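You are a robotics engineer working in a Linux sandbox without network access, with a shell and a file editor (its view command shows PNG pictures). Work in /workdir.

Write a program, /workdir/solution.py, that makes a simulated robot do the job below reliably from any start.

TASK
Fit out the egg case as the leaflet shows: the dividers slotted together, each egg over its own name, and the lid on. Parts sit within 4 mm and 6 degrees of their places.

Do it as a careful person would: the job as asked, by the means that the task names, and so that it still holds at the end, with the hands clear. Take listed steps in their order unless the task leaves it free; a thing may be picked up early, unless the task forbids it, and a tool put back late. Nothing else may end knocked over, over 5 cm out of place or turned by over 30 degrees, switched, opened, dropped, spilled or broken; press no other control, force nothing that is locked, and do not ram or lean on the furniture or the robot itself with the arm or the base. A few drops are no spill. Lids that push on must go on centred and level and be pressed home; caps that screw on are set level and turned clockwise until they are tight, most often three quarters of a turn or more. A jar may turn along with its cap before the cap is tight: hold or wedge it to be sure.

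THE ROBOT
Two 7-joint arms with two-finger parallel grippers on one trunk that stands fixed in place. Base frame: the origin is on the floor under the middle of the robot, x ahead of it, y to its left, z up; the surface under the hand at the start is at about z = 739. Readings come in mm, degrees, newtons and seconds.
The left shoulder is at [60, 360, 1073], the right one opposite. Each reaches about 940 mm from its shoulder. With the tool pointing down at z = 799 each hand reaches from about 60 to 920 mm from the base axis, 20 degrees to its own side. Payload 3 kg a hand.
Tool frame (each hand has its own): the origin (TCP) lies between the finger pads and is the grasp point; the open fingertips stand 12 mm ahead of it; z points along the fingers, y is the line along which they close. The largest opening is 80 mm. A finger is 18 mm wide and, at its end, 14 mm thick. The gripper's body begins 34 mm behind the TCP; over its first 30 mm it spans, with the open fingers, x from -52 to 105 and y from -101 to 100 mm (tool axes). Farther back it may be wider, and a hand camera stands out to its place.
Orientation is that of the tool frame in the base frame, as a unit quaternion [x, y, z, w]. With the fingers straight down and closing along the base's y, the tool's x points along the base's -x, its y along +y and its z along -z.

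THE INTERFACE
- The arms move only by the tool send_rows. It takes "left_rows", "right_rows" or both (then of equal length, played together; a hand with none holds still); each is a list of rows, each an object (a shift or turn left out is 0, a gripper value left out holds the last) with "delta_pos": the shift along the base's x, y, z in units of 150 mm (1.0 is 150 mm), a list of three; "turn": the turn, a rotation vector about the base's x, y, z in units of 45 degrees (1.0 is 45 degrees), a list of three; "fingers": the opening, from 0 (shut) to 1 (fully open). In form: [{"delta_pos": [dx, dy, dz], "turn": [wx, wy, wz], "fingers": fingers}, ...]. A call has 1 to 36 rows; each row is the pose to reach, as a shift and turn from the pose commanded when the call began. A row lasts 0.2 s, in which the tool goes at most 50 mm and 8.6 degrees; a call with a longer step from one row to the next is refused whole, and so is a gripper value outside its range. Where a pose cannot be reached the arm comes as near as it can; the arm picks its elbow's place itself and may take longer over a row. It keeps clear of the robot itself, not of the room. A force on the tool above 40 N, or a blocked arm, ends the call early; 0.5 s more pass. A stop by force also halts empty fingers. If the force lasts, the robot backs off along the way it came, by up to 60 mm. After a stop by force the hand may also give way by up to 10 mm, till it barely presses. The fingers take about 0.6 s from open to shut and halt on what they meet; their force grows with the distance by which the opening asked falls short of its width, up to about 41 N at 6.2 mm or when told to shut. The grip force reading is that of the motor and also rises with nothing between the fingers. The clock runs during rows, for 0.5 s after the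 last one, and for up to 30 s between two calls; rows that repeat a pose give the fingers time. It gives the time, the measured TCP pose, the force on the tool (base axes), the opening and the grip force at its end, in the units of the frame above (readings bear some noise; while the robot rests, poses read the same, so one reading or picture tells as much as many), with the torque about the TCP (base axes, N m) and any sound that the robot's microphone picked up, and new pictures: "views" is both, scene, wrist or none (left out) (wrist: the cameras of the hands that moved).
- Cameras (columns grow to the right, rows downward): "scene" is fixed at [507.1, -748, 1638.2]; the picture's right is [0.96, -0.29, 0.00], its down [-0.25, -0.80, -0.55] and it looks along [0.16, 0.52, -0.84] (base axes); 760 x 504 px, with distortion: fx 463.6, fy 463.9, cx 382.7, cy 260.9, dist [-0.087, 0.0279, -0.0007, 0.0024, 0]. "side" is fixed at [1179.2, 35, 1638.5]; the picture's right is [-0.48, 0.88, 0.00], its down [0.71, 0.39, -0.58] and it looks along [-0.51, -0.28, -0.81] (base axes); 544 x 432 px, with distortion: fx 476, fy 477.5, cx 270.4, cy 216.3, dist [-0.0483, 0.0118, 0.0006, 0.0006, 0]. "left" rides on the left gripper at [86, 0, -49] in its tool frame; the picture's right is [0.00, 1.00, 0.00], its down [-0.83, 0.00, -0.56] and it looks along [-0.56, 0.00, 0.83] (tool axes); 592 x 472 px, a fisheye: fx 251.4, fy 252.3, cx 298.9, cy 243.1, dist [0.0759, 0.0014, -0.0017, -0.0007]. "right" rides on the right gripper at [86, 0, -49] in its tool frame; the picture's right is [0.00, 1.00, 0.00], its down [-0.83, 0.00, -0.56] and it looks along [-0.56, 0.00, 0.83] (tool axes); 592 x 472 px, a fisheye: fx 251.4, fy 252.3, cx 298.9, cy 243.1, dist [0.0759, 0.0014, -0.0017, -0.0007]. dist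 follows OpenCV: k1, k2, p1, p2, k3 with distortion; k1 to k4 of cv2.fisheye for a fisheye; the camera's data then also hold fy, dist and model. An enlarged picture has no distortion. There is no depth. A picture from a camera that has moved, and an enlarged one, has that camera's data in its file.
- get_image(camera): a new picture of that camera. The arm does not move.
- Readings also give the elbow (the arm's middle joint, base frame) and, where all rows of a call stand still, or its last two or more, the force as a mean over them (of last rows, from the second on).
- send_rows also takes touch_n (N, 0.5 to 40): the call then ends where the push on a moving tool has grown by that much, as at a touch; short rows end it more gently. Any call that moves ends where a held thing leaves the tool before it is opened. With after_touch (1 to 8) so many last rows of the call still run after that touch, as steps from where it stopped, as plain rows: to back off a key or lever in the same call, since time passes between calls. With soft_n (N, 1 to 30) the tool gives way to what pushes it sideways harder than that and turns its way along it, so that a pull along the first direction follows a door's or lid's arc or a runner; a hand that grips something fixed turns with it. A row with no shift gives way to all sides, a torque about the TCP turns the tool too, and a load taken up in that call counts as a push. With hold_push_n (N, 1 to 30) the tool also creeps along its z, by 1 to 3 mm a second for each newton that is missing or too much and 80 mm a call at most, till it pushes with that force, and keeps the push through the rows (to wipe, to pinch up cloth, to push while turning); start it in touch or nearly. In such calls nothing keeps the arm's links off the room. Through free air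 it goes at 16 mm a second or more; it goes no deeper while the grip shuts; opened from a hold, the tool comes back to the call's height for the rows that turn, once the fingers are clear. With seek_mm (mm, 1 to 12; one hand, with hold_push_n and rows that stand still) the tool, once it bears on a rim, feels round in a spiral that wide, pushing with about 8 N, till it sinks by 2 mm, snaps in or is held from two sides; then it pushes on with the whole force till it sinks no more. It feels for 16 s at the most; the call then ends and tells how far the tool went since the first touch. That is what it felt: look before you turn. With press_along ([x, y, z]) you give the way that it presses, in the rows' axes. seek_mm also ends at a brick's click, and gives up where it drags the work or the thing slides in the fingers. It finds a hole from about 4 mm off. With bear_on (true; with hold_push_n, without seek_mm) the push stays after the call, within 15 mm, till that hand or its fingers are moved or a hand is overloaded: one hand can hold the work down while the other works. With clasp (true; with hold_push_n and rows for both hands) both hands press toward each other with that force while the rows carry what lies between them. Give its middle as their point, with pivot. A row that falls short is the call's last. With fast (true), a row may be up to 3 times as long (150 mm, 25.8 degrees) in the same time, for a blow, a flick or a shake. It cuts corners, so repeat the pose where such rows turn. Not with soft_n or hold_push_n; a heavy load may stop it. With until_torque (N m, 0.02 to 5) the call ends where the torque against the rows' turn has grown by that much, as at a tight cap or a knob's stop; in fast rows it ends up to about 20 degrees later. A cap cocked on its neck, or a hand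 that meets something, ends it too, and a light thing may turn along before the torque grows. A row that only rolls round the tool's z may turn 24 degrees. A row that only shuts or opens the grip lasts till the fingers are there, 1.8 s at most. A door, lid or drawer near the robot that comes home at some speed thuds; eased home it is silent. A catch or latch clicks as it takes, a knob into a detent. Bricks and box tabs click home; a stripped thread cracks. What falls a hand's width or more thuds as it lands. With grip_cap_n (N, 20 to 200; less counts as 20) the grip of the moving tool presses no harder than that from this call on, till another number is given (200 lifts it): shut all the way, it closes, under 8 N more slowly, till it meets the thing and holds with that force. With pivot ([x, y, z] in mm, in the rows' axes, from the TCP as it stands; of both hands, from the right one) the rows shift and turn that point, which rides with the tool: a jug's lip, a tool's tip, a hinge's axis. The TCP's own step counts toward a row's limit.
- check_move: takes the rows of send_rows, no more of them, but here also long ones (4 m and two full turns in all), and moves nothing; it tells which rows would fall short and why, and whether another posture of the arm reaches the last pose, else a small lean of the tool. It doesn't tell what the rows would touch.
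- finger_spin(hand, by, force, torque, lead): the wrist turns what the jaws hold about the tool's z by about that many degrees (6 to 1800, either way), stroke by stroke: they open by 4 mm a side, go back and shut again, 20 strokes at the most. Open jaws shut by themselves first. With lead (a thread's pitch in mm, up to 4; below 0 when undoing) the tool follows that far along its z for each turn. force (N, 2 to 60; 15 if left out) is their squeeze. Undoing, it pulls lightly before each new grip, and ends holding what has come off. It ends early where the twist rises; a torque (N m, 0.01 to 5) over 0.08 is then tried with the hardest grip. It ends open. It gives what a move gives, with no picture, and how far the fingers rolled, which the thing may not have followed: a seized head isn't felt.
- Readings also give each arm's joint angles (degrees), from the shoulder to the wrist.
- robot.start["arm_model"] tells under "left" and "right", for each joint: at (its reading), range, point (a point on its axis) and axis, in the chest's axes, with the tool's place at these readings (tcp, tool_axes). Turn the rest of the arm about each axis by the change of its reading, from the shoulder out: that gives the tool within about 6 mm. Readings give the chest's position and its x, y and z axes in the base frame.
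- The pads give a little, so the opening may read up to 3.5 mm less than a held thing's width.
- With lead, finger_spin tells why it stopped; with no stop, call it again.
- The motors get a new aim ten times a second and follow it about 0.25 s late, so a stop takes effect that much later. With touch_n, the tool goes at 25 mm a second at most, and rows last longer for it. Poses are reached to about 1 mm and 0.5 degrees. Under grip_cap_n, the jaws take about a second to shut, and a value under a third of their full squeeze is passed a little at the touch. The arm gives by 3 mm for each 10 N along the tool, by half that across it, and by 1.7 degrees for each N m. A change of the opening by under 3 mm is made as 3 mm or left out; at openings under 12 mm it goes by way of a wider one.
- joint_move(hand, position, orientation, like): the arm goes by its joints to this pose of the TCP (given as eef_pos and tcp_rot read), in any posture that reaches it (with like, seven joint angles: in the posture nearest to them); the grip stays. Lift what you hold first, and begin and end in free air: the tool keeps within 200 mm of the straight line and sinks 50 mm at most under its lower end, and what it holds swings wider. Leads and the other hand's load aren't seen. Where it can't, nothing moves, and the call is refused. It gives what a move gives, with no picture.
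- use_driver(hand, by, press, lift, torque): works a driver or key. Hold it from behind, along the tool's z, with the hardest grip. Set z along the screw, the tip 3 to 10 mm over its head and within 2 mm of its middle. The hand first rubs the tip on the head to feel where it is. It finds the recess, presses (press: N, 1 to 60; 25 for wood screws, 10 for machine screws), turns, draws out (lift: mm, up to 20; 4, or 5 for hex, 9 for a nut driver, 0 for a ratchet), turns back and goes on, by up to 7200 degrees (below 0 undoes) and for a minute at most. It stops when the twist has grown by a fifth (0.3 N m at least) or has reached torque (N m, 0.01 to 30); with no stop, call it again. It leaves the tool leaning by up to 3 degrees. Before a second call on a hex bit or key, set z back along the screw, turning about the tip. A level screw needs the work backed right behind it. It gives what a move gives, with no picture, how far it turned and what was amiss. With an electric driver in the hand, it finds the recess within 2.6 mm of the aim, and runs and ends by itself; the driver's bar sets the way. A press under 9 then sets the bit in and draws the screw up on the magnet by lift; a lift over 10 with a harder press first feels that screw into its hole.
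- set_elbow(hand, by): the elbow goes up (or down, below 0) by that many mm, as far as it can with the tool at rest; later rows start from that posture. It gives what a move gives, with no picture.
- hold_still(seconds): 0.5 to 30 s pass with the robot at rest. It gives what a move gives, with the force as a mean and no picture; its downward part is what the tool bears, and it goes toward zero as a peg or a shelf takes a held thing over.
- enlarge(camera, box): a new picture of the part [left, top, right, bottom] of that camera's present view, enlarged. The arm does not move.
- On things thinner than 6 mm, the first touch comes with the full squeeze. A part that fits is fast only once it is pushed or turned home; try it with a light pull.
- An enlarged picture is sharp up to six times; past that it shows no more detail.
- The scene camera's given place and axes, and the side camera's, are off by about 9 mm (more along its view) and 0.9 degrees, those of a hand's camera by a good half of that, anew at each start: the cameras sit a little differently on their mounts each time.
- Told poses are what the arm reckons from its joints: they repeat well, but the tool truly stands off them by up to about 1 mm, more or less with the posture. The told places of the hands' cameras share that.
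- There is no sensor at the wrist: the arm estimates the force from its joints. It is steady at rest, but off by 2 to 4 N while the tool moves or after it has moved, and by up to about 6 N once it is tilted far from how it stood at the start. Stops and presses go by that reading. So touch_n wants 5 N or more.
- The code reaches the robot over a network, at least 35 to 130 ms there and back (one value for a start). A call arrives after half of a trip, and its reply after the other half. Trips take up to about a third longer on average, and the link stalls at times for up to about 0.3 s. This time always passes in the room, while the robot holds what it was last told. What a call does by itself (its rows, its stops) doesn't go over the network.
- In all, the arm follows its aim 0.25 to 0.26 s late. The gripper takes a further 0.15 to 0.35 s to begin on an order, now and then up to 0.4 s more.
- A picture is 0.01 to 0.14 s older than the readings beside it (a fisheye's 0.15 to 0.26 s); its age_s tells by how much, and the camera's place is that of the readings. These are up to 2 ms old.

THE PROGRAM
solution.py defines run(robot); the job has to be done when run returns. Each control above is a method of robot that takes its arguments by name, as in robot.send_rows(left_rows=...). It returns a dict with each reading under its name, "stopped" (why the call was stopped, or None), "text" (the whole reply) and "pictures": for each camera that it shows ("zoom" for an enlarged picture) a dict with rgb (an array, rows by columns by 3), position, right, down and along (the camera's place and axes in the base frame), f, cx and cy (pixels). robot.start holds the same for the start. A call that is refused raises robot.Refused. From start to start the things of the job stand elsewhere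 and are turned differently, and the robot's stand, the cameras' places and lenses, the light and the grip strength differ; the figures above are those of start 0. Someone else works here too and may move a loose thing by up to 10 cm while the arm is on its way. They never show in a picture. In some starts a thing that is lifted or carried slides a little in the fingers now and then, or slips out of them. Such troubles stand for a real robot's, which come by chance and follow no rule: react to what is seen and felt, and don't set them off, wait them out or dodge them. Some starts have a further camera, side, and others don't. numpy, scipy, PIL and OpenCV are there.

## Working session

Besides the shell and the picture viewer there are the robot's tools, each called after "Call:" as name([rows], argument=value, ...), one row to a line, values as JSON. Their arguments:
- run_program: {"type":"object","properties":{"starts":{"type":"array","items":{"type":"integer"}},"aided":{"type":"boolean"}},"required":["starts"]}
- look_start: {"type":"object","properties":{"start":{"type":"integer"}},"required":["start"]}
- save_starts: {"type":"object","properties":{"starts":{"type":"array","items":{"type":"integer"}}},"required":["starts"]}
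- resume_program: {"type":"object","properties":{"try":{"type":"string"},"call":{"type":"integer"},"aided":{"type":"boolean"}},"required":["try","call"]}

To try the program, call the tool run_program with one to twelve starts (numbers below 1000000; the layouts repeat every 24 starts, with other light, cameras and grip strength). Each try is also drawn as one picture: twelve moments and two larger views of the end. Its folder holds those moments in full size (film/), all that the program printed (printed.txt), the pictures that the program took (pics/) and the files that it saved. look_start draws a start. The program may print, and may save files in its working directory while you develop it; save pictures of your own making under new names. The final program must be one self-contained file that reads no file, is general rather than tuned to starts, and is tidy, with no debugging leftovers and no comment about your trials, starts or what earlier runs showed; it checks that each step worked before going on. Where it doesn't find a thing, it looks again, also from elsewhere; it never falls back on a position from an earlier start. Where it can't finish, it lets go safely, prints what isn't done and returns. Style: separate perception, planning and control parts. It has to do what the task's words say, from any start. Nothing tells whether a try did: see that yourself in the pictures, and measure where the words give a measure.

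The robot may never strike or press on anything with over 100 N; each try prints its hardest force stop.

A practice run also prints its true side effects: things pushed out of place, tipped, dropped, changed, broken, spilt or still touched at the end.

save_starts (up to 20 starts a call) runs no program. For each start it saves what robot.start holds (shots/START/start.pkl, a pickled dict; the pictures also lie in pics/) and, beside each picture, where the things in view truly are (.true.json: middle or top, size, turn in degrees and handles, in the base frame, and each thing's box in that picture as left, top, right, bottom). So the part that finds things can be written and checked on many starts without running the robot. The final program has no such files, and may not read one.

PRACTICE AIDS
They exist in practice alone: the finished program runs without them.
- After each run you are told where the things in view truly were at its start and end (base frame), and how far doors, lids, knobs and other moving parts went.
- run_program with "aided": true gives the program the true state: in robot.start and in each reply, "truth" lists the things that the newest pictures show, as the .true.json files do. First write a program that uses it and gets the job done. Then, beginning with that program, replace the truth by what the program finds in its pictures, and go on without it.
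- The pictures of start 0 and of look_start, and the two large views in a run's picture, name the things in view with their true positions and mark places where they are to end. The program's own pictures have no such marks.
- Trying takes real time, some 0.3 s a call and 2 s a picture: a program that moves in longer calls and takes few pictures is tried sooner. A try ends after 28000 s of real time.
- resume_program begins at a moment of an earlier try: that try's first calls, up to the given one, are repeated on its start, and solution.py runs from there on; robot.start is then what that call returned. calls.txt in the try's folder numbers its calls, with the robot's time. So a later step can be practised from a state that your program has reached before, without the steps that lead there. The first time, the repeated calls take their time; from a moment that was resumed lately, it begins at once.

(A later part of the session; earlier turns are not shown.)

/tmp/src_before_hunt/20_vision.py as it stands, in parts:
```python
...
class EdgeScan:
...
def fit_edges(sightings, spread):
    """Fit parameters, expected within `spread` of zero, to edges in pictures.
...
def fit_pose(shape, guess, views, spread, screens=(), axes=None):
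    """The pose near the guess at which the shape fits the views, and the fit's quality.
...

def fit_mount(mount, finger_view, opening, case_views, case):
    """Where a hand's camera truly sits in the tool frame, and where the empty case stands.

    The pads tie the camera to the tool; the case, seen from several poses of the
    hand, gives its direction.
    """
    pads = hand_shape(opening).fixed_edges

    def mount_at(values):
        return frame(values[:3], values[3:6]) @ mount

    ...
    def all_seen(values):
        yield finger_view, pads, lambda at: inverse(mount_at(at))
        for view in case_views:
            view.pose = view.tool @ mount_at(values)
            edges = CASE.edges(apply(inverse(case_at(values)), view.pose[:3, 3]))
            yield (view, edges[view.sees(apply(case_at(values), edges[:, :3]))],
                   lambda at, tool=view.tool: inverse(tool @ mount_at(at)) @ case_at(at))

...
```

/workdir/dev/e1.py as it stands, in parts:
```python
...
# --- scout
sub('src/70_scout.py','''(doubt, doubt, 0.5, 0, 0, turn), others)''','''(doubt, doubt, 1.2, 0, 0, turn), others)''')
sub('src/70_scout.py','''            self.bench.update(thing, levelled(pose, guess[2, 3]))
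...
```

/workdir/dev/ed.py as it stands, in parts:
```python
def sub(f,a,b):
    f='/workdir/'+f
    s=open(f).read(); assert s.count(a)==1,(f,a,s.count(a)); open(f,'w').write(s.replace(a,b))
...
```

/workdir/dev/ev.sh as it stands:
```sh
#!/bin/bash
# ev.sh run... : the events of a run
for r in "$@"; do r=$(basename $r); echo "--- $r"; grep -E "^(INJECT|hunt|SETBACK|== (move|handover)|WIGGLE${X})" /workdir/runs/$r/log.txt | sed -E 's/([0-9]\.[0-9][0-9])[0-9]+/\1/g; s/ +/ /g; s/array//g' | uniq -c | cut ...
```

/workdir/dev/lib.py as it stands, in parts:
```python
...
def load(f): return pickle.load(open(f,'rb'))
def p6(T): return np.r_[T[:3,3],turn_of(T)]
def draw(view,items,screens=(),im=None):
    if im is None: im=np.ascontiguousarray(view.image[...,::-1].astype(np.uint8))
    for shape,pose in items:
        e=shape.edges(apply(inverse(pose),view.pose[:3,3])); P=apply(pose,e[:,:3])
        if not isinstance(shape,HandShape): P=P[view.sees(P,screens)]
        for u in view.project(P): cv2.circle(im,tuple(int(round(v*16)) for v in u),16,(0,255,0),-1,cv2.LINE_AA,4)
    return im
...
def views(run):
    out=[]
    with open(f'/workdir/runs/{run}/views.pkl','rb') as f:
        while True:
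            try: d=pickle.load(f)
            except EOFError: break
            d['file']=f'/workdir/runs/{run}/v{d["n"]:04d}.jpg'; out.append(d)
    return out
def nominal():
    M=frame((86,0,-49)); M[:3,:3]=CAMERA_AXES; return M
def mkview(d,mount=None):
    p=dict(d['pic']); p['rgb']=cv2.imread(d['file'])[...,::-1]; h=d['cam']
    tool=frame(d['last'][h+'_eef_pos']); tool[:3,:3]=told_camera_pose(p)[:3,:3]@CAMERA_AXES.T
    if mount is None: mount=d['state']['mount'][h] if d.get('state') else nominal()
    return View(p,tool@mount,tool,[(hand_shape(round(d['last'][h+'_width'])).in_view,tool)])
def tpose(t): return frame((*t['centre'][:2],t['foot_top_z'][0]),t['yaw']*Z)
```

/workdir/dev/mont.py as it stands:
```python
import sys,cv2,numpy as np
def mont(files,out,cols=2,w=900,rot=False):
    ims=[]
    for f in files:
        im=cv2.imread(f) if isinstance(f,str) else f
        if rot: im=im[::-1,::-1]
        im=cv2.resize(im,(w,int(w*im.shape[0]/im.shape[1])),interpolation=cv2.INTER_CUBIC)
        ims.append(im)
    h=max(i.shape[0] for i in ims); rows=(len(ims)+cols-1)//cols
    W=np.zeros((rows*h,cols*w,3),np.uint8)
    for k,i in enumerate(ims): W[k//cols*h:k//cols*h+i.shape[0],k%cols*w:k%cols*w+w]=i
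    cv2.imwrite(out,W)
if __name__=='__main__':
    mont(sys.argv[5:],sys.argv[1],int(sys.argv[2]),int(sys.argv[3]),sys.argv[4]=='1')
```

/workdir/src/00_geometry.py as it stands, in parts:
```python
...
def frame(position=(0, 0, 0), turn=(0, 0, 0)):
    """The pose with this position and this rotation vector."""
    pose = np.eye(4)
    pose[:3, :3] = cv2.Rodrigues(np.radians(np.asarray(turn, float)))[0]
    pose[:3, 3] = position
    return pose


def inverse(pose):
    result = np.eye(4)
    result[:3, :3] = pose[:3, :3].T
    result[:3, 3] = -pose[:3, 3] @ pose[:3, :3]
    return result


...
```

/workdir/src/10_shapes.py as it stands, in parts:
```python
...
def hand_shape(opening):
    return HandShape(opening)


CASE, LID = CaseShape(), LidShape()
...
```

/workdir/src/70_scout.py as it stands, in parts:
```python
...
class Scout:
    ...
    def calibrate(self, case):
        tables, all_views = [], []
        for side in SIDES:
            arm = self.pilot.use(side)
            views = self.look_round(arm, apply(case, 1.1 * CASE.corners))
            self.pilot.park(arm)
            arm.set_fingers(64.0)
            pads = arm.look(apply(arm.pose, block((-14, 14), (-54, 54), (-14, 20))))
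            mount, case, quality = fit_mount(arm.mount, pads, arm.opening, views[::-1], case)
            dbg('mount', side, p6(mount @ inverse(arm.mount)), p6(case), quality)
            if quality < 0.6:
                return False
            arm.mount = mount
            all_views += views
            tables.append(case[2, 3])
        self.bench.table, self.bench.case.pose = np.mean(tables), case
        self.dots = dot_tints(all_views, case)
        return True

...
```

```bash
cd /workdir && grep -h ^mount runs/019_start12/log.txt runs/019_start18/log.txt; grep -h ^mount runs/016_*/log.txt; cat dev/hunts.py dev/t30.py dev/lib.py; dev/ev.sh runs/019_start12
```

```text
mount left [ 4.47 -4.76 -8.18  0.04 -0.03 -0.51] [ 787.6   136.53  745.76   -0.     -0.   -112.15] 0.7412519975224912
mount right [-6.89  1.08 16.5  -0.34 -0.16 -1.13] [ 785.55  137.06  744.06   -0.     -0.   -111.03] 0.749217847210028
mount left [ 7.08  1.47 -6.08 -0.43  0.07 -0.37] [ 777.91   -8.83  749.69   -0.     -0.   -116.51] 0.8892727150047836
mount right [-2.32 -0.68 -2.28  0.14  0.22 -0.39] [ 777.78   -7.89  749.17   -0.     -0.   -116.38] 0.8228332015589855
mount left [ 4.56 -2.34 -1.61 -0.16  0.32  0.67] [778.49  53.89 749.49   0.     0.   -79.01] 0.8613570879546131
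mount right [ 1.49 -2.93 -0.8  -0.19 -0.04  0.19] [777.93  55.08 749.44   0.     0.   -78.83] 0.8691936560698665
mount left [ 3.09 -4.02  6.32  0.06  0.04  0.18] [755.46 132.18 741.54   0.     0.   -70.25] 0.8362061577165125
mount right [ 5.98  5.01 -5.56 -0.17 -0.31 -0.37] [755.89 132.15 740.99   0.     0.   -70.19] 0.8572309180301213
mount left [ 5.42 -5.55 -8.84 -0.05 -0.24 -0.54] [ 787.11  136.52  746.76   -0.     -0.   -112.17] 0.7569774720771364
mount right [ 5.71 -4.96  8.19  0.62 -0.    1.17] [ 771.97  125.33  750.77   -0.     -0.   -112.38] 0.3973521579477168
mount left [-0.74  0.55  0.53  0.16  0.15 -0.06] [ 787.46  136.42  746.04   -0.     -0.   -112.06] 0.7462155254365741
mount right [ 6.11 -4.53  8.71  0.36  0.01  2.4 ] [ 771.48  124.58  750.29   -0.     -0.   -113.86] 0.4244440841140976
mount left [ 0.62 -0.57 -0.46 -0.17 -0.1  -0.1 ] [ 787.43  136.64  746.56   -0.     -0.   -112.  ] 0.7531086388714591
mount right [ 0.97  6.01 13.42 -0.42 -0.27 -0.52] [ 779.58  141.9   747.28   -0.     -0.   -111.65] 0.4649048817213504
mount left [ 2.7   1.65 -4.93  0.44  0.61 -0.52] [728.73   7.04 737.33   0.     0.   -49.98] 0.8485120420035398
mount right [-0.42  0.19 -7.55  0.32  0.39 -0.26] [728.68   7.53 736.77   0.     0.   -49.83] 0.7929657523837602
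mount left [-4.46 -0.64 10.15 -0.29 -0.21  0.06] [713.66 116.76 739.84  -0.    -0.   -92.99] 0.7871630909885112
mount right [ 0.38 -0.99 -1.93 -0.09  0.39  0.45] [713.62 118.71 739.74  -0.    -0.   -92.72] 0.8221152280863049
mount left [-3.32  6.65  7.77  0.28 -0.2  -0.45] [783.04 -57.28 735.78   0.     0.   -77.68] 0.8817829638348537
mount right [-2.28  0.01 -0.83 -0.52  0.12  0.29] [781.99 -56.27 735.35   0.     0.   -77.79] 0.7983599845745976
mount left [ 6.91  3.76 -6.03 -0.1  -0.41 -0.15] [ 797.94 -167.11  731.98   -0.     -0.   -118.81] 0.8947176568347408
mount right [-0.1   4.83  2.31 -0.25  0.92 -0.06] [ 797.1  -167.25  731.8    -0.     -0.   -119.28] 0.7510577767086102
mount left [ 8.49 -0.04 -9.3   0.48  0.01  0.23] [ 790.75   88.07  731.     -0.     -0.   -100.95] 0.8534380170199507
mount right [ 4.08 -4.34 -0.41 -0.06  0.22 -0.35] [ 790.49   88.35  730.65   -0.     -0.   -100.58] 0.8366164852910033
mount left [ 7.09  1.42 -6.07 -0.44  0.05 -0.5 ] [ 777.98   -8.87  749.78   -0.     -0.   -116.38] 0.8877174414831625
mount right [-2.43 -0.69 -2.23  0.15  0.23 -0.21] [ 777.61   -8.    749.32   -0.     -0.   -116.54] 0.8205439093749008
mount left [ 0.46  0.24 -2.46 -0.   -0.37  0.26] [727.67  32.26 730.15   0.     0.   -80.81] 0.8441430322239849
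mount right [ 3.1   0.17 -5.97 -0.03  0.35  0.24] [728.46  32.84 730.3    0.     0.   -80.85] 0.7854149710864576
mount left [-7.    2.97  6.35  0.27  0.12  0.25] [749.54 -52.28 744.4    0.     0.   -71.35] 0.8128054649102389
mount right [-5.42  0.11  1.48 -0.42 -0.66  0.18] [749.32 -51.55 744.32   0.     0.   -71.47] 0.8534824853761307
mount left [-3.62  3.11 -1.58  0.44  0.29  0.63] [ 820.19 -147.66  749.73    0.      0.    -85.95] 0.8014447193548192
mount right [ 5.72 -3.34 -5.75 -0.5  -0.27 -0.09] [ 819.61 -147.33  748.84    0.      0.    -85.68] 0.85288106712318
# replays the hunts of runs: hunts.py run[:k]...
import lib
from lib import *
import re,time
ims=[]
for arg in sys.argv[1:]:
    run,*ks=arg.split('/')[-1].split(':'); vs={d['n']:d for d in views(run)}; last=[]; k=-1
    if ks: lib.dbg=print
    for l in open(f'../runs/{run}/log.txt'):
        if m:=re.match(r'#(\d+) enlarge',l): last.append(int(m[1]))
        if m:=re.match(r'hunt ([a-z ]+) \[.*\] \[(.*?)\] [0-9.]+ (\(.*)?',l):
            k+=1; ds=[vs[n] for n in last[-3:]]; st=ds[0]['state']; b=Bench(); b.table=st['table']
            for t in b.things: t.pose=st['things'][t.name][0]
            th=[t for t in b.things if t.name==m[1]][0]; place=levelled(th.pose,b.table)
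            if k%2: place[:2,3]=prev[:2]
            prev=np.array(m[2].split(),float)
            if ks and str(k) not in ks: continue
            V=[mkview(d) for d in ds]; t=time.time(); fs=FallSite(th.shape,place,V,b.others(th)); pose,q=fs.best_fit(6 if k%2 else 35)
            print(run,k,th.name[:10],apply(pose,th.shape.middle),round(tilt_of(pose)),'q %.2f stray %.2f t %.1f'%(q,fs.scores(pose@frame(th.shape.middle),None,.7),time.time()-t),m[3])
            if ks:
                for v in V:
                    f=f'/tmp/h{len(ims)}.png'; cv2.imwrite(f,draw(v,[(th.shape,pose)],b.others(th))); ims.append(f)
if ims:
    import subprocess; subprocess.run(['python3','mont.py','../pics/a.png','3','500','0',*ims])
from lib import *
import time,re
for run in sys.argv[1:]:
    run=run.split('/')[-1]; vs=views(run)
    T=vs[2]['truth']; case=tpose([t for t in T if t['name']=='egg case'][0])
    for k in (2,6):
        cv=[mkview(d,nominal()) for d in vs[k:k+3]]; d=vs[k+3]; pv=mkview(d,nominal())
        t=time.time()
        m,c,q=fit_mount(nominal(),pv,d['last'][d['cam']+'_width'],cv[::-1],case@frame((3,-3,4)))
        print(run,d['cam'],p6(inverse(nominal())@m),p6(inverse(case)@c),round(q,2),round(time.time()-t,1))
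import glob,pickle,sys
for _f in sorted(glob.glob('/workdir/src/[0-8]*.py')): exec(compile(open(_f).read(),_f,'exec'))
def dbg(*a): pass
np.set_printoptions(precision=2,suppress=True,linewidth=200)
from mont import mont
def load(f): return pickle.load(open(f,'rb'))
def p6(T): return np.r_[T[:3,3],turn_of(T)]
def draw(view,items,screens=(),im=None):
    if im is None: im=np.ascontiguousarray(view.image[...,::-1].astype(np.uint8))
    for shape,pose in items:
        e=shape.edges(apply(inverse(pose),view.pose[:3,3])); P=apply(pose,e[:,:3])
        if not isinstance(shape,HandShape): P=P[view.sees(P,screens)]
        for u in view.project(P): cv2.circle(im,tuple(int(round(v*16)) for v in u),16,(0,255,0),-1,cv2.LINE_AA,4)
    return im
TOLD={'left':(85.65,.5,-48.4),'right':(84.7,1,-47.7)}
def told_mount(h):
    M=frame(TOLD[h]); M[:3,:3]=CAMERA_AXES; return M
def hview(d,mount=None,h=None):
    h=h or d['cam']; M=told_mount(h); tool=told_camera_pose(d['pic'])@inverse(M)
    w=d['last'][h+'_width']
    return View(d['pic'],tool@(M if mount is None else mount),tool,[(hand_shape(round(w)).in_view,tool)])
def views(run):
    out=[]
    with open(f'/workdir/runs/{run}/views.pkl','rb') as f:
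        while True:
            try: d=pickle.load(f)
            except EOFError: break
            d['file']=f'/workdir/runs/{run}/v{d["n"]:04d}.jpg'; out.append(d)
    return out
def nominal():
    M=frame((86,0,-49)); M[:3,:3]=CAMERA_AXES; return M
def mkview(d,mount=None):
    p=dict(d['pic']); p['rgb']=cv2.imread(d['file'])[...,::-1]; h=d['cam']
    tool=frame(d['last'][h+'_eef_pos']); tool[:3,:3]=told_camera_pose(p)[:3,:3]@CAMERA_AXES.T
    if mount is None: mount=d['state']['mount'][h] if d.get('state') else nominal()
    return View(p,tool@mount,tool,[(hand_shape(round(d['last'][h+'_width'])).in_view,tool)])
def tpose(t): return frame((*t['centre'][:2],t['foot_top_z'][0]),t['yaw']*Z)
--- 019_start12
  1 == move case left False [ 0. -54.5 53. 0. -0. 0. ] [655.43 77.66 744.91 0. 0. -85.11] 9.0 2.72
  1 == move long divider right True [ 0. 0. 20. 0. -0. 180.] [0. 0. 8. 0. 0. 0.] 4.0 0.0
  1 INJECT long divider 9
  1 SETBACK the long divider slipped out of the fingers
  1 hunt long divider [747.28 -28.07 757.37 65.14 -77. -68.2 ] [735.34 -27.04 756.8 ] 0.77 ('TRUE', [733.0, -27.0, 755.0], -95.0, 90)
  1 hunt long divider [747.1 -27.75 757.56 63.75 -75.75 -69.32] [735.15 -26.66 757.37] 0.68 ('TRUE', [733.0, -27.0, 755.0], -95.0, 90)
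  1 == move long divider right False [ 26. 11.82 11.82 0. 128.25 126.3 ] [747.1 -27.75 757.56 63.75 -75.75 -69.32] 24.05 10.86
  1 == handover (([-64.64, 0. , 20. , 0. , -0. , 0. ]), ([ 520. , 0. , 954.91, 10.72, -62.23, -148.27]))
  1 == move long divider left True [ 0. 0. 26. 0. -0. 0.] [0. 0. 8. 0. 0. 0.] 4.0 3.0
  1 == move middle short divider right True [ 13.5 0. 20. 0. -0. 180. ] [ 0. 0. 8. 0. 0. -90.] 4.0 1.68
  1 INJECT middle short divider 9
  1 SETBACK the middle short divider slipped out of the fingers
  1 hunt middle short divider [731.97 -87.54 756.41 -64.99 71.65 -87.69] [743.6 -90.3 757.54] 0.58 ('TRUE', [741.0, -90.0, 760.0], -105.0, 86)
  1 hunt middle short divider [731.37 -87.35 757.41 -65.52 72.35 -87.29] [743. -90.13 758.37] 0.61 ('TRUE', [741.0, -90.0, 760.0], -105.0, 86)
  1 == move middle short divider right False [ 12. -11. 12.89 -0. 122.02 -132.33] [731.37 -87.35 757.41 -65.52 72.35 -87.29] 24.24 10.4
  1 == handover (([-38., 0., 20., 0., -15., 0.]), ([520. , 0. , 954.91, -39.92, 21.17, -25.81]))
  1 == move middle short divider left True [-13.5 0. 26. 0. -0. 0. ] [ 0. 0. 8. 0. 0. 90.] 4.0 4.68
  2 WIGGLE
  1 == move left short divider right True [ 13.5 0. 20. 0. -0. 180. ] [-52. 0. 8. 0. 0. -90.] 4.0 1.68
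  1 INJECT left short divider 5
  1 SETBACK the left short divider slipped out of the fingers
  1 hunt left short divider [ 703.78 -159.03 761.01 -66.95 70.7 -74.6 ] [ 715.73 -159.99 761.36] 0.61 ('TRUE', [714.0, -160.0, 764.0], -95.0, 90)
  1 hunt left short divider [ 703.16 -158.65 762.25 -66.48 72. -72.45] [ 715.13 -159.53 762.39] 0.57 ('TRUE', [714.0, -160.0, 764.0], -95.0, 90)
  1 hunt left short divider [ 701.2 -157.82 764.43 -67.14 72.59 -72.3 ] [ 713.17 -158.73 764.41] 0.59 ('TRUE', [714.0, -160.0, 764.0], -95.0, 90)
  1 hunt left short divider [ 701.09 -160.4 764.81 -67.58 72.48 -72.25] [ 713.06 -161.26 764.75] 0.55 ('TRUE', [714.0, -160.0, 764.0], -95.0, 90)
  1 hunt left short divider [1178.21 -705.02 709.61 -38.63 7.04 9.8 ] [1178.9 -697.47 718.91] 0.37 ('TRUE', [714.0, -160.0, 764.0], -95.0, 90)
  1 hunt left short divider [1150.09 -683.45 712.3 -0.49 7.66 4.18] [1151.69 -683.29 724.19] 0.41 ('TRUE', [714.0, -160.0, 764.0], -95.0, 90)
  1 hunt left short divider [ 688.44 -826.88 717.07 0.29 -4.58 -165.54] [ 688.32 -826.24 729.06] 0.43 ('TRUE', [675.0, -171.0, 765.0], -75.0, 0)
  1 hunt left short divider [ 682.2 -821.9 738.9 -13.39 104.3 -132.08] [ 685.11 -833.21 741.68] 0.34 ('TRUE', [675.0, -171.0, 765.0], -75.0, 0)
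  1 hunt left short divider [1261.97 -680.74 714.15 6.27 -60.8 -155.13] [1260.14 -672.81 722.97] 0.39 ('TRUE', [714.0, -160.0, 764.0], -95.0, 90)
  1 hunt left short divider [1327.38 -670.34 685.04 178.87 -17.23 2.07] [1327.65 -670.43 673.05] 0.3 ('TRUE', [714.0, -160.0, 764.0], -95.0, 90)
  1 hunt left short divider [ 701.62 -160.54 764.24 -67.08 72.22 -72.78] [ 713.59 -161.46 764.3 ] 0.6 ('TRUE', [714.0, -160.0, 764.0], -95.0, 90)
  1 hunt left short divider [ 703.21 -158.48 761.9 -67.09 71.67 -73.79] [ 715.16 -159.46 762.08] 0.55 ('TRUE', [714.0, -160.0, 764.0], -95.0, 90)
  1 hunt left short divider [ 701.59 -158.19 763.83 -67.77 72.22 -73.3 ] [ 713.55 -159.15 763.83] 0.57 ('TRUE', [714.0, -160.0, 764.0], -95.0, 90)
  1 hunt left short divider [ 701.43 -157.75 764.74 -67.47 72.79 -72.15] [ 713.4 -158.65 764.65] 0.56 ('TRUE', [714.0, -160.0, 764.0], -95.0, 90)
  1 SETBACK the left short divider was not found after its fall
  1 hunt left short divider [ 703.83 -159.06 760.98 -66.78 70.9 -74.43] [ 715.78 -160.04 761.33] 0.6 ('TRUE', [714.0, -160.0, 764.0], -95.0, 90)
  1 hunt left short divider [ 703.43 -159.02 761.81 -66.82 71.61 -73.29] [ 715.39 -159.94 762. ] 0.56 ('TRUE', [714.0, -160.0, 764.0], -95.0, 90)
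  1 hunt left short divider [1134.19 -718.63 706.51 -35.93 4.55 11.09] [1134.37 -711.55 716.2 ] 0.39 ('TRUE', [714.0, -160.0, 764.0], -95.0, 90)
  1 hunt left short divider [1112.48 -715.35 717.57 -52.96 3.99 8.3 ] [1112.46 -705.76 724.78] 0.42 ('TRUE', [714.0, -160.0, 764.0], -95.0, 90)
  1 hunt left short divider [ 992.19 -578.66 721.54 32.24 -20.56 -71.95] [ 985.62 -581.08 731.28] 0.48 ('TRUE', [714.0, -160.0, 764.0], -95.0, 90)
  1 hunt left short divider [ 967.87 -584.02 736.94 112.62 26.19 -112.48] [ 957.12 -589.35 736.94] 0.3 ('TRUE', [714.0, -160.0, 764.0], -95.0, 90)
  1 hunt left short divider [1444.93 -704.47 755.26 -91.65 73.71 -51.69] [1455.91 -702.26 750.95] 0.51 ('TRUE', [714.0, -160.0, 764.0], -95.0, 90)
  1 SETBACK the right hand did not get through
  1 hunt left short divider [ 703.62 -159.74 761.29 -66.82 70.62 -74.65] [ 715.57 -160.71 761.68] 0.61 ('TRUE', [714.0, -160.0, 764.0], -95.0, 90)
  1 hunt left short divider [ 703.33 -159.06 762.03 -67.05 71.62 -73.61] [ 715.29 -160.01 762.21] 0.56 ('TRUE', [714.0, -160.0, 764.0], -95.0, 90)
  1 hunt left short divider [1043.03 -737.93 718.96 -46.48 2.41 10.34] [1042.65 -729.24 727.22] 0.37 ('TRUE', [714.0, -160.0, 764.0], -95.0, 90)
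  1 hunt left short divider [1001.99 -743.14 715.51 -57.48 -0.49 9.58] [1000.98 -733.08 721.97] 0.33 ('TRUE', [714.0, -160.0, 764.0], -95.0, 90)
  1 hunt left short divider [1338.1 -671.08 703.69 -12.12 91.19 -141.22] [1340.83 -681.68 708.62] 0.45 ('TRUE', [714.0, -160.0, 764.0], -95.0, 90)
  1 hunt left short divider [1386.82 -671.74 666.04 176.94 -27.67 -8.52] [1385.67 -671.71 654.09] 0.22 ('TRUE', [714.0, -160.0, 764.0], -95.0, 90)
  1 hunt left short divider [ 690.9 -847.73 739.18 13.88 -101.66 -133.52] [ 687.89 -836.56 742.36] 0.38 ('TRUE', [675.0, -171.0, 765.0], -75.0, 0)
  1 hunt left short divider [ 685.28 -821.76 739.48 -14.08 110.44 -127.66] [ 688.21 -833.27 741.2 ] 0.29 ('TRUE', [675.0, -171.0, 765.0], -75.0, 0)
  1 hunt left short divider [1464.47 -690. 746.25 67.93 -28.4 -52.91] [1455.4 -696.77 750.25] 0.48 ('TRUE', [714.0, -160.0, 764.0], -95.0, 90)
  1 SETBACK the right hand did not get through
  1 hunt left short divider [ 703.64 -158.93 761.01 -67.08 71.39 -74.44] [ 715.6 -159.96 761.25] 0.6 ('TRUE', [714.0, -160.0, 764.0], -95.0, 90)
  1 hunt left short divider [ 703.12 -159.23 762.53 -67.01 71.83 -73.3 ] [ 715.08 -160.17 762.68] 0.57 ('TRUE', [714.0, -160.0, 764.0], -95.0, 90)
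  1 hunt left short divider [ 701.53 -157.78 764.41 -67.08 72.51 -72.51] [ 713.5 -158.7 764.42] 0.59 ('TRUE', [714.0, -160.0, 764.0], -95.0, 90)
  1 hunt left short divider [ 703.52 -158.99 761.88 -67.02 71.59 -73.87] [ 715.47 -159.97 762.08] 0.56 ('TRUE', [714.0, -160.0, 764.0], -95.0, 90)
  1 hunt left short divider [1020.03 -609.87 688.2 30.36 -23.02 -73.13] [1013.31 -611.67 697.97] 0.37 ('TRUE', [714.0, -160.0, 764.0], -95.0, 90)
  1 hunt left short divider [ 987.62 -591.3 750. 117.92 -3.63 -24.71] [ 983.68 -601.3 744.67] 0.32 ('TRUE', [714.0, -160.0, 764.0], -95.0, 90)
  1 hunt left short divider [1228.37 -687.96 715.51 -43.17 4.13 10.02] [1228.4 -679.73 724.24] 0.37 ('TRUE', [714.0, -160.0, 764.0], -95.0, 90)
  1 hunt left short divider [1218.87 -676.84 700.8 -0.32 8.77 2.41] [1220.7 -676.73 712.66] 0.38 ('TRUE', [714.0, -160.0, 764.0], -95.0, 90)
  1 hunt left short divider [ 919.68 -603.38 765.09 55.23 14.63 -55.98] [ 917.05 -612.81 772.04] 0.38 ('TRUE', [714.0, -160.0, 764.0], -95.0, 90)
  1 hunt left short divider [ 943.78 -616.39 744.24 -121.27 12.55 120.94] [ 932.03 -613.94 744.2 ] 0.38 ('TRUE', [714.0, -160.0, 764.0], -95.0, 90)
  1 hunt left short divider [ 703.41 -159.01 762.03 -66.2 71.62 -72.85] [ 715.37 -159.91 762.27] 0.63 ('TRUE', [714.0, -160.0, 764.0], -95.0, 90)
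  1 hunt left short divider [ 701.25 -157.43 763.98 -67.37 72.65 -72.41] [ 713.22 -158.35 763.93] 0.55 ('TRUE', [714.0, -160.0, 764.0], -95.0, 90)
  1 hunt left short divider [ 703.61 -158.65 761.67 -65.96 71.38 -72.45] [ 715.58 -159.48 761.96] 0.58 ('TRUE', [714.0, -160.0, 764.0], -95.0, 90)
  1 hunt left short divider [ 703.46 -158.96 762.21 -66.39 71.77 -72.59] [ 715.43 -159.84 762.4 ] 0.56 ('TRUE', [714.0, -160.0, 764.0], -95.0, 90)
  1 SETBACK the left short divider was not found after its fall
```

```bash
cd /workdir/dev && cat > t31.py <<'E'
from lib import *
import subprocess
run=sys.argv[1]; k=int(sys.argv[2]); vs=views(run)
T=vs[2]['truth']; case=tpose([t for t in T if t['name']=='egg case'][0]); print(p6(case))
cv=[mkview(d,nominal()) for d in vs[k:k+3]]; d=vs[k+3]; pv=mkview(d,nominal()); w=d['last'][d['cam']+'_width']
m,c,q=fit_mount(nominal(),pv,w,cv[::-1],case@frame((1,-1,1)))
print(p6(inverse(nominal())@m),p6(c),q)
pv.pose=pv.tool@m
fs=[]
for i,v in enumerate(cv):
    v.pose=v.tool@m; fs.append(f'/tmp/h{i}.png'); cv2.imwrite(fs[-1],draw(v,[(CASE,c)]))
    p,qq=fit_pose(CASE,c,[v],(2,2,2,1,1,1)); print(p6(inverse(c)@p),qq)
fs.append('/tmp/h3.png'); cv2.imwrite(fs[-1],draw(pv,[(hand_shape(w),pv.tool)]))
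subprocess.run(['python3','mont.py','../pics/a.png','2','750','0',*fs])
E
python3 t31.py 019_start12 6
```

```text
[ 786.  136.  745.   -0.   -0. -112.]
[-0.9  -3.83 17.66 -0.16  0.92 -0.74] [ 785.54  137.06  744.06   -0.     -0.   -111.03] 0.7487010369425519
[ 0.63  0.37  0.84  0.18 -0.03 -0.13] 0.8230197233047427
[-0.01 -0.07 -0.2   0.17 -0.15  0.  ] 0.815272142519203
[-0.07  0.44 -0.19  0.02 -0.    0.06] 0.8862454518558361
```

View /workdir/pics/a.png

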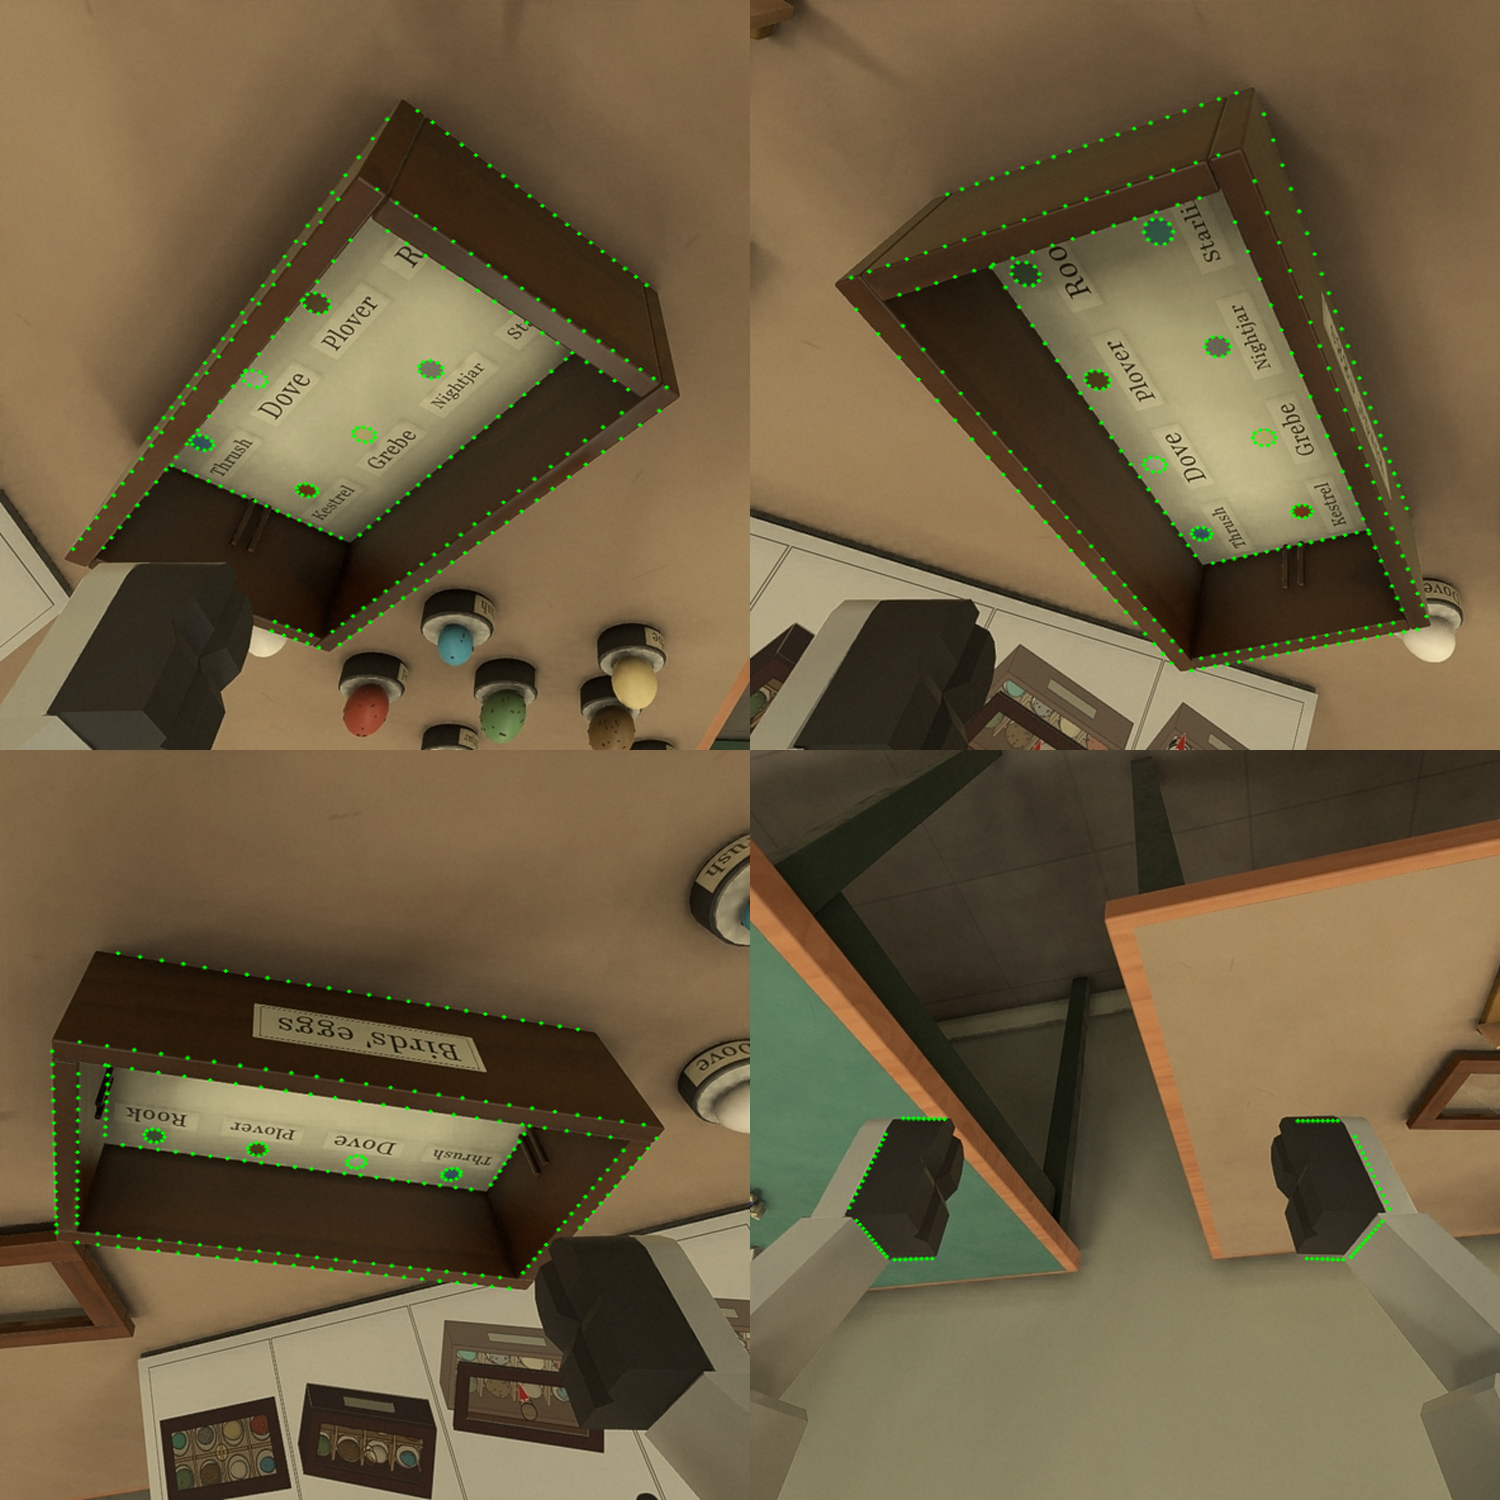

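```bash
cd /workdir/dev && ls ../runs | tr '\n' ' '; cat > t32.py <<'E'
import lib
from lib import *
import time,re
from multiprocessing import Pool
src=open('/workdir/src/20_vision.py').read()
src=src[src.index('def fit_mount'):]
def variant(n):
    g=dict(vars(lib)); exec(src.replace("yield finger_view, pads, lambda","yield finger_view, np.tile(pads,(%d,1)), lambda"%n),g); return g['fit_mount']
def one(run):
    run=run.split('/')[-1]; vs=views(run); out=[]
    T=vs[2]['truth']; case=tpose([t for t in T if t['name']=='egg case'][0])
    for n in (1,6):
        cs=[];qs=[]
        for k in (2,6):
            cv=[mkview(d,nominal()) for d in vs[k:k+3]]; d=vs[k+3]; pv=mkview(d,nominal()); w=d['last'][d['cam']+'_width']
            m,c,q=variant(n)(nominal(),pv,w,cv[::-1],case@frame((3,-3,4)))
            _,pq=fit_edges(lambda _:[(pv,hand_shape(w).fixed_edges,lambda at:inverse(frame(at)@m))],(.01,.01,.01))
            cs.append(c); qs+=[q,pq]
        out.append(f'{run} {n} {p6(inverse(case)@cs[0])[[0,1,2,5]]} {p6(inverse(cs[0])@cs[1])[[0,1,2,5]]} {np.array(qs)}')
    return '\n'.join(out)
with Pool(2) as p:
    for r in p.imap(one,sys.argv[1:]): print(r)
E
OMP_NUM_THREADS=1 python3 t32.py 019_start12 ../runs/016_start1[013-9] ../runs/016_start2?
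```

```text
003_start0 004_start0 005_start0 006_start0 007_start1 007_start11 007_start12 007_start13 007_start14 007_start15 007_start2 007_start3 007_start5 007_start6 007_start8 007_start9 008_start5 009_start5 010_start0 010_start5 011_start0 011_start5 012_start0 012_start1 012_start19 012_start2 012_start3 012_start4 012_start6 012_start7 012_start8 012_start9 013_start0 014_start1 014_start16 014_start19 014_start22 014_start6 014_start8 015_start6 015_start8 016_start10 016_start11 016_start12 016_start13 016_start14 016_start15 016_start16 016_start17 016_start18 016_start20 016_start21 016_start22 017_start12 017_start18 018_start13 018_start14 019_start12 019_start18 019_start12 1 [-1.09  1.28  0.76 -0.15] [ 0.29 -2.1  -1.69  1.12] [0.74 0.62 0.75 0.45]
019_start12 6 [-0.94  1.11  1.68  0.02] [ 0.58 -1.23 -1.9   0.05] [0.77 0.95 0.78 0.93]
016_start10 1 [ 0.01 -0.52  0.49 -0.01] [-1.27 -0.33 -0.06  0.18] [0.86 0.97 0.87 0.94]
016_start10 6 [ 0.02 -0.55  0.52  0.05] [-1.27 -0.32 -0.03  0.18] [0.9  0.99 0.89 0.95]
016_start11 1 [-0.34 -0.43 -0.45 -0.25] [ 0.16  0.38 -0.56  0.06] [0.83 0.96 0.85 0.9 ]
016_start11 6 [-0.31 -0.42 -0.5  -0.22] [ 0.13  0.33 -0.4   0.04] [0.87 0.98 0.87 0.92]
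016_start13 1 [ 0.57 -0.83  0.35  0.02] [-0.41  0.27 -0.57  0.14] [0.85 0.96 0.79 0.81]
016_start13 6 [ 0.57 -0.77  0.34 -0.06] [-0.5   0.14 -0.43  0.11] [0.89 0.98 0.81 0.89]
016_start14 1 [ 1.26 -0.27  0.85  0.01] [-1.94 -0.14 -0.12  0.27] [0.78 0.89 0.82 0.94]
016_start14 6 [ 1.25 -0.34  0.92  0.04] [-1.9  -0.1  -0.08  0.23] [0.83 0.95 0.86 0.98]
016_start15 1 [ 0.28 -0.02 -0.21  0.32] [-1.21 -0.8  -0.44 -0.12] [0.88 0.92 0.8  0.94]
016_start15 6 [ 0.28 -0.02 -0.21  0.33] [-1.17 -0.8  -0.33 -0.06] [0.89 0.92 0.85 0.98]
016_start16 1 [-0.74 -0.48 -1.03  0.19] [ 0.5  -0.67 -0.15 -0.48] [0.89 0.96 0.75 0.85]
016_start16 6 [-0.83 -0.44 -1.1   0.25] [ 0.7  -0.63  0.03 -0.34] [0.92 0.97 0.79 0.92]
016_start17 1 [-0.02 -0.27  0.01  0.05] [-0.22 -0.3  -0.37  0.38] [0.85 0.97 0.84 0.91]
016_start17 6 [-0.01 -0.29  0.05  0.07] [-0.18 -0.24 -0.31  0.22] [0.89 0.99 0.87 0.94]
016_start18 1 [ 0.79  0.37 -0.22  0.62] [-0.6  -0.72 -0.44 -0.14] [0.89 0.96 0.82 0.89]
016_start18 6 [ 0.75  0.37 -0.17  0.52] [-0.55 -0.74 -0.42 -0.03] [0.91 0.98 0.84 0.9 ]
016_start20 1 [ 0.68 -0.44  0.15  0.19] [-0.45  0.87  0.14 -0.03] [0.84 0.95 0.78 0.91]
016_start20 6 [ 0.63 -0.42  0.23  0.13] [-0.37  0.86  0.11  0.01] [0.88 0.99 0.83 0.95]
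016_start21 1 [ 0.44  0.41 -0.6  -0.34] [-0.76  0.03 -0.08 -0.14] [0.81 0.91 0.85 0.9 ]
016_start21 6 [ 0.44  0.44 -0.58 -0.4 ] [-0.7  -0.01  0.01  0.01] [0.84 0.92 0.87 0.94]
016_start22 1 [ 0.68  0.14 -0.28  0.05] [-0.37 -0.55 -0.89  0.27] [0.8  0.71 0.85 0.96]
016_start22 6 [ 0.48  0.16 -0.26  0.14] [-0.17 -0.57 -0.89  0.2 ] [0.84 0.95 0.88 0.96]
```

```bash
cd /workdir/dev && python3 - <<'E'
from ed import *
sub('src/20_vision.py',"yield finger_view, pads, lambda at: inverse(mount_at(at))","yield finger_view, np.tile(pads, (6, 1)), lambda at: inverse(mount_at(at))  # few but exact")
sub('src/70_scout.py',"            if quality < 0.6:\n                return False","            if quality < 0.65:\n                return False")
E
cat > remount.py <<'E'
from lib import *
import os
def mounts(run):
    f=f'/workdir/runs/{run}/mounts.pkl'
    if not os.path.exists(f):
        vs=views(run); T=vs[2]['truth']; case=tpose([t for t in T if t['name']=='egg case'][0]); M={}
        for k in (2,6):
            cv=[mkview(d,nominal()) for d in vs[k:k+3]]; d=vs[k+3]; pv=mkview(d,nominal()); w=d['last'][d['cam']+'_width']
            M[d['cam']]=fit_mount(nominal(),pv,w,cv[::-1],case@frame((3,-3,4)))[0]
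        pickle.dump(M,open(f,'wb'))
    return load(f)
E
sed -i 's/^import re,time/import re,time\nfrom remount import mounts/; s/V=\[mkview(d) for d in ds\]/V=[mkview(d,mounts(run)[d["cam"]]) for d in ds]/; s/if ks: lib.dbg=print/if ks and len(ks)<3: lib.dbg=print/' hunts.py
python3 hunts.py 019_start12:0:1:2:3:4:5:6:7; W=150 ./ev.sh 019_start18 | head -30
```

```text
019_start12 0 long divid [735.37 -27.08 757.31] 93 q 0.78 stray 0.46 t 7.5 ('TRUE', [733.0, -27.0, 755.0], -95.0, 90)
019_start12 1 long divid [734.97 -26.65 757.86] 91 q 0.73 stray 0.42 t 6.8 ('TRUE', [733.0, -27.0, 755.0], -95.0, 90)
019_start12 2 middle sho [741.78 -90.5  760.31] 85 q 0.73 stray 0.62 t 6.2 ('TRUE', [741.0, -90.0, 760.0], -105.0, 86)
019_start12 3 middle sho [741.86 -90.01 760.12] 86 q 0.80 stray 0.69 t 6.8 ('TRUE', [741.0, -90.0, 760.0], -105.0, 86)
019_start12 4 left short [ 713.84 -160.    764.6 ] 89 q 0.75 stray 0.66 t 6.4 ('TRUE', [714.0, -160.0, 764.0], -95.0, 90)
019_start12 5 left short [ 713.65 -160.69  764.72] 90 q 0.67 stray 0.61 t 6.8 ('TRUE', [714.0, -160.0, 764.0], -95.0, 90)
019_start12 6 left short [ 714.61 -159.79  763.33] 89 q 0.67 stray 0.58 t 6.4 ('TRUE', [714.0, -160.0, 764.0], -95.0, 90)
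019_start12 7 left short [ 713.54 -160.3   764.87] 90 q 0.62 stray 0.56 t 6.9 ('TRUE', [714.0, -160.0, 764.0], -95.0, 90)
--- 019_start18
  1 == move case right False [ 52. -54.5 53. 0. -0. 180. ] [692.35 -55.01 749.43 0. 0. -89.36] 9.0 3.76
  1 == move long divider right True [ 0. 0. 20. 0. -0. 180.] [0. 0. 8. 0. 0. 0.] 4.0 0.0
  1 INJECT long divider 7
  1 SETBACK the long divider slipped out of the fingers
  1 hunt long divider [ 766.9 -257.92 781.28 -122.18 130.79 -2.08] [ 767.24 -257.97 769.29] 0.76 ('TRUE', [767.0, -259.0, 770.0], -94.0, 0)
  1 hunt long divider [ 766.48 -258.46 781.9 -122.58 131.1 -0.96] [ 766.64 -258.48 769.9 ] 0.75 ('TRUE', [767.0, -259.0, 770.0], -94.0, 0)
  1 == move long divider right False [-58. -0.03 10.03 -0. 180. -1.25] [ 766.48 -258.46 781.9 -122.58 131.1 -0.96] 4.33 11.93
  1 == handover (([ 64.64, 0. , 20. , -68.88, 0. , 166.3 ]), ([520. , 0. , 959.43, -85.44, 85.09, 56.08]))
  1 SETBACK the hand met something on its way to the long divider
  1 SETBACK the long divider does not stand where it was set down
  1 hunt long divider [695.51 110.29 749.87 -0.79 0.33 -28.46] [695.62 110.43 761.87] 0.85 ('TRUE', [696.0, 111.0, 762.0], -28.0, 0)
  1 hunt long divider [695.61 110.36 749.98 -1.16 0.39 -28.44] [695.75 110.58 761.98] 0.8 ('TRUE', [696.0, 111.0, 762.0], -28.0, 0)
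  1 == move long divider left True [ 0. 0. 26. 0. -0. 0.] [0. 0. 8. 0. 0. 0.] 4.0 3.0
  2 WIGGLE
  1 == move middle short divider right True [ 13.5 0. 20. 0. -0. 180. ] [ 0. 0. 8. 0. 0. -90.] 4.0 1.68
  1 INJECT middle short divider 4
  1 SETBACK the middle short divider slipped out of the fingers
  1 hunt middle short divider [ 745.73 -300.84 757.94 3.5 -3.13 -94.9 ] [ 744.86 -300.85 769.91] 0.72 ('TRUE', [744.0, -301.0, 770.0], -95.0, 0)
  1 hunt middle short divider [ 744.02 -300.42 757.68 0.27 -0.18 -94.92] [ 743.96 -300.42 769.68] 0.73 ('TRUE', [744.0, -301.0, 770.0], -95.0, 0)
  1 == move middle short divider right False [ 13.5 0. 20. 0. -0. 180. ] [ 744.02 -300.42 757.68 0.27 -0.18 -94.92] 4.0 1.68
  1 == move middle short divider right True [ 13.5 0. 20. 0. -0. 180. ] [ 0. 0. 8. 0. 0. -90.] 4.0 1.68
  1 WIGGLE
  1 == move left short divider right True [ 13.5 0. 20. 0. -0. 180. ] [-52. 0. 8. 0. 0. -90.] 4.0 1.68
  1 INJECT left short divider 6
  1 SETBACK the left short divider slipped out of the fingers
  1 hunt left short divider [ 712.16 -289.61 759. -65.93 70.84 -72.59] [ 724.13 -290.38 759.37] 0.77 ('TRUE', [725.0, -291.0, 760.0], -94.0, 90)
  1 hunt left short divider [ 712.18 -289.39 759.09 -65.5 70.45 -73.17] [ 724.14 -290.21 759.59] 0.63 ('TRUE', [725.0, -291.0, 760.0], -94.0, 90)
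  1 == move left short divider right False [ 12. -11.49 12.48 -0. 124.61 -129.9 ] [ 712.18 -289.39 759.09 -65.5 70.45 -73.17] 24.14 10.4
  1 == handover (([-38., 0., 20., 0., -15., 0.]), ([520. , 0. , 959.43, -41.92, 21.88, -24.9 ]))
```

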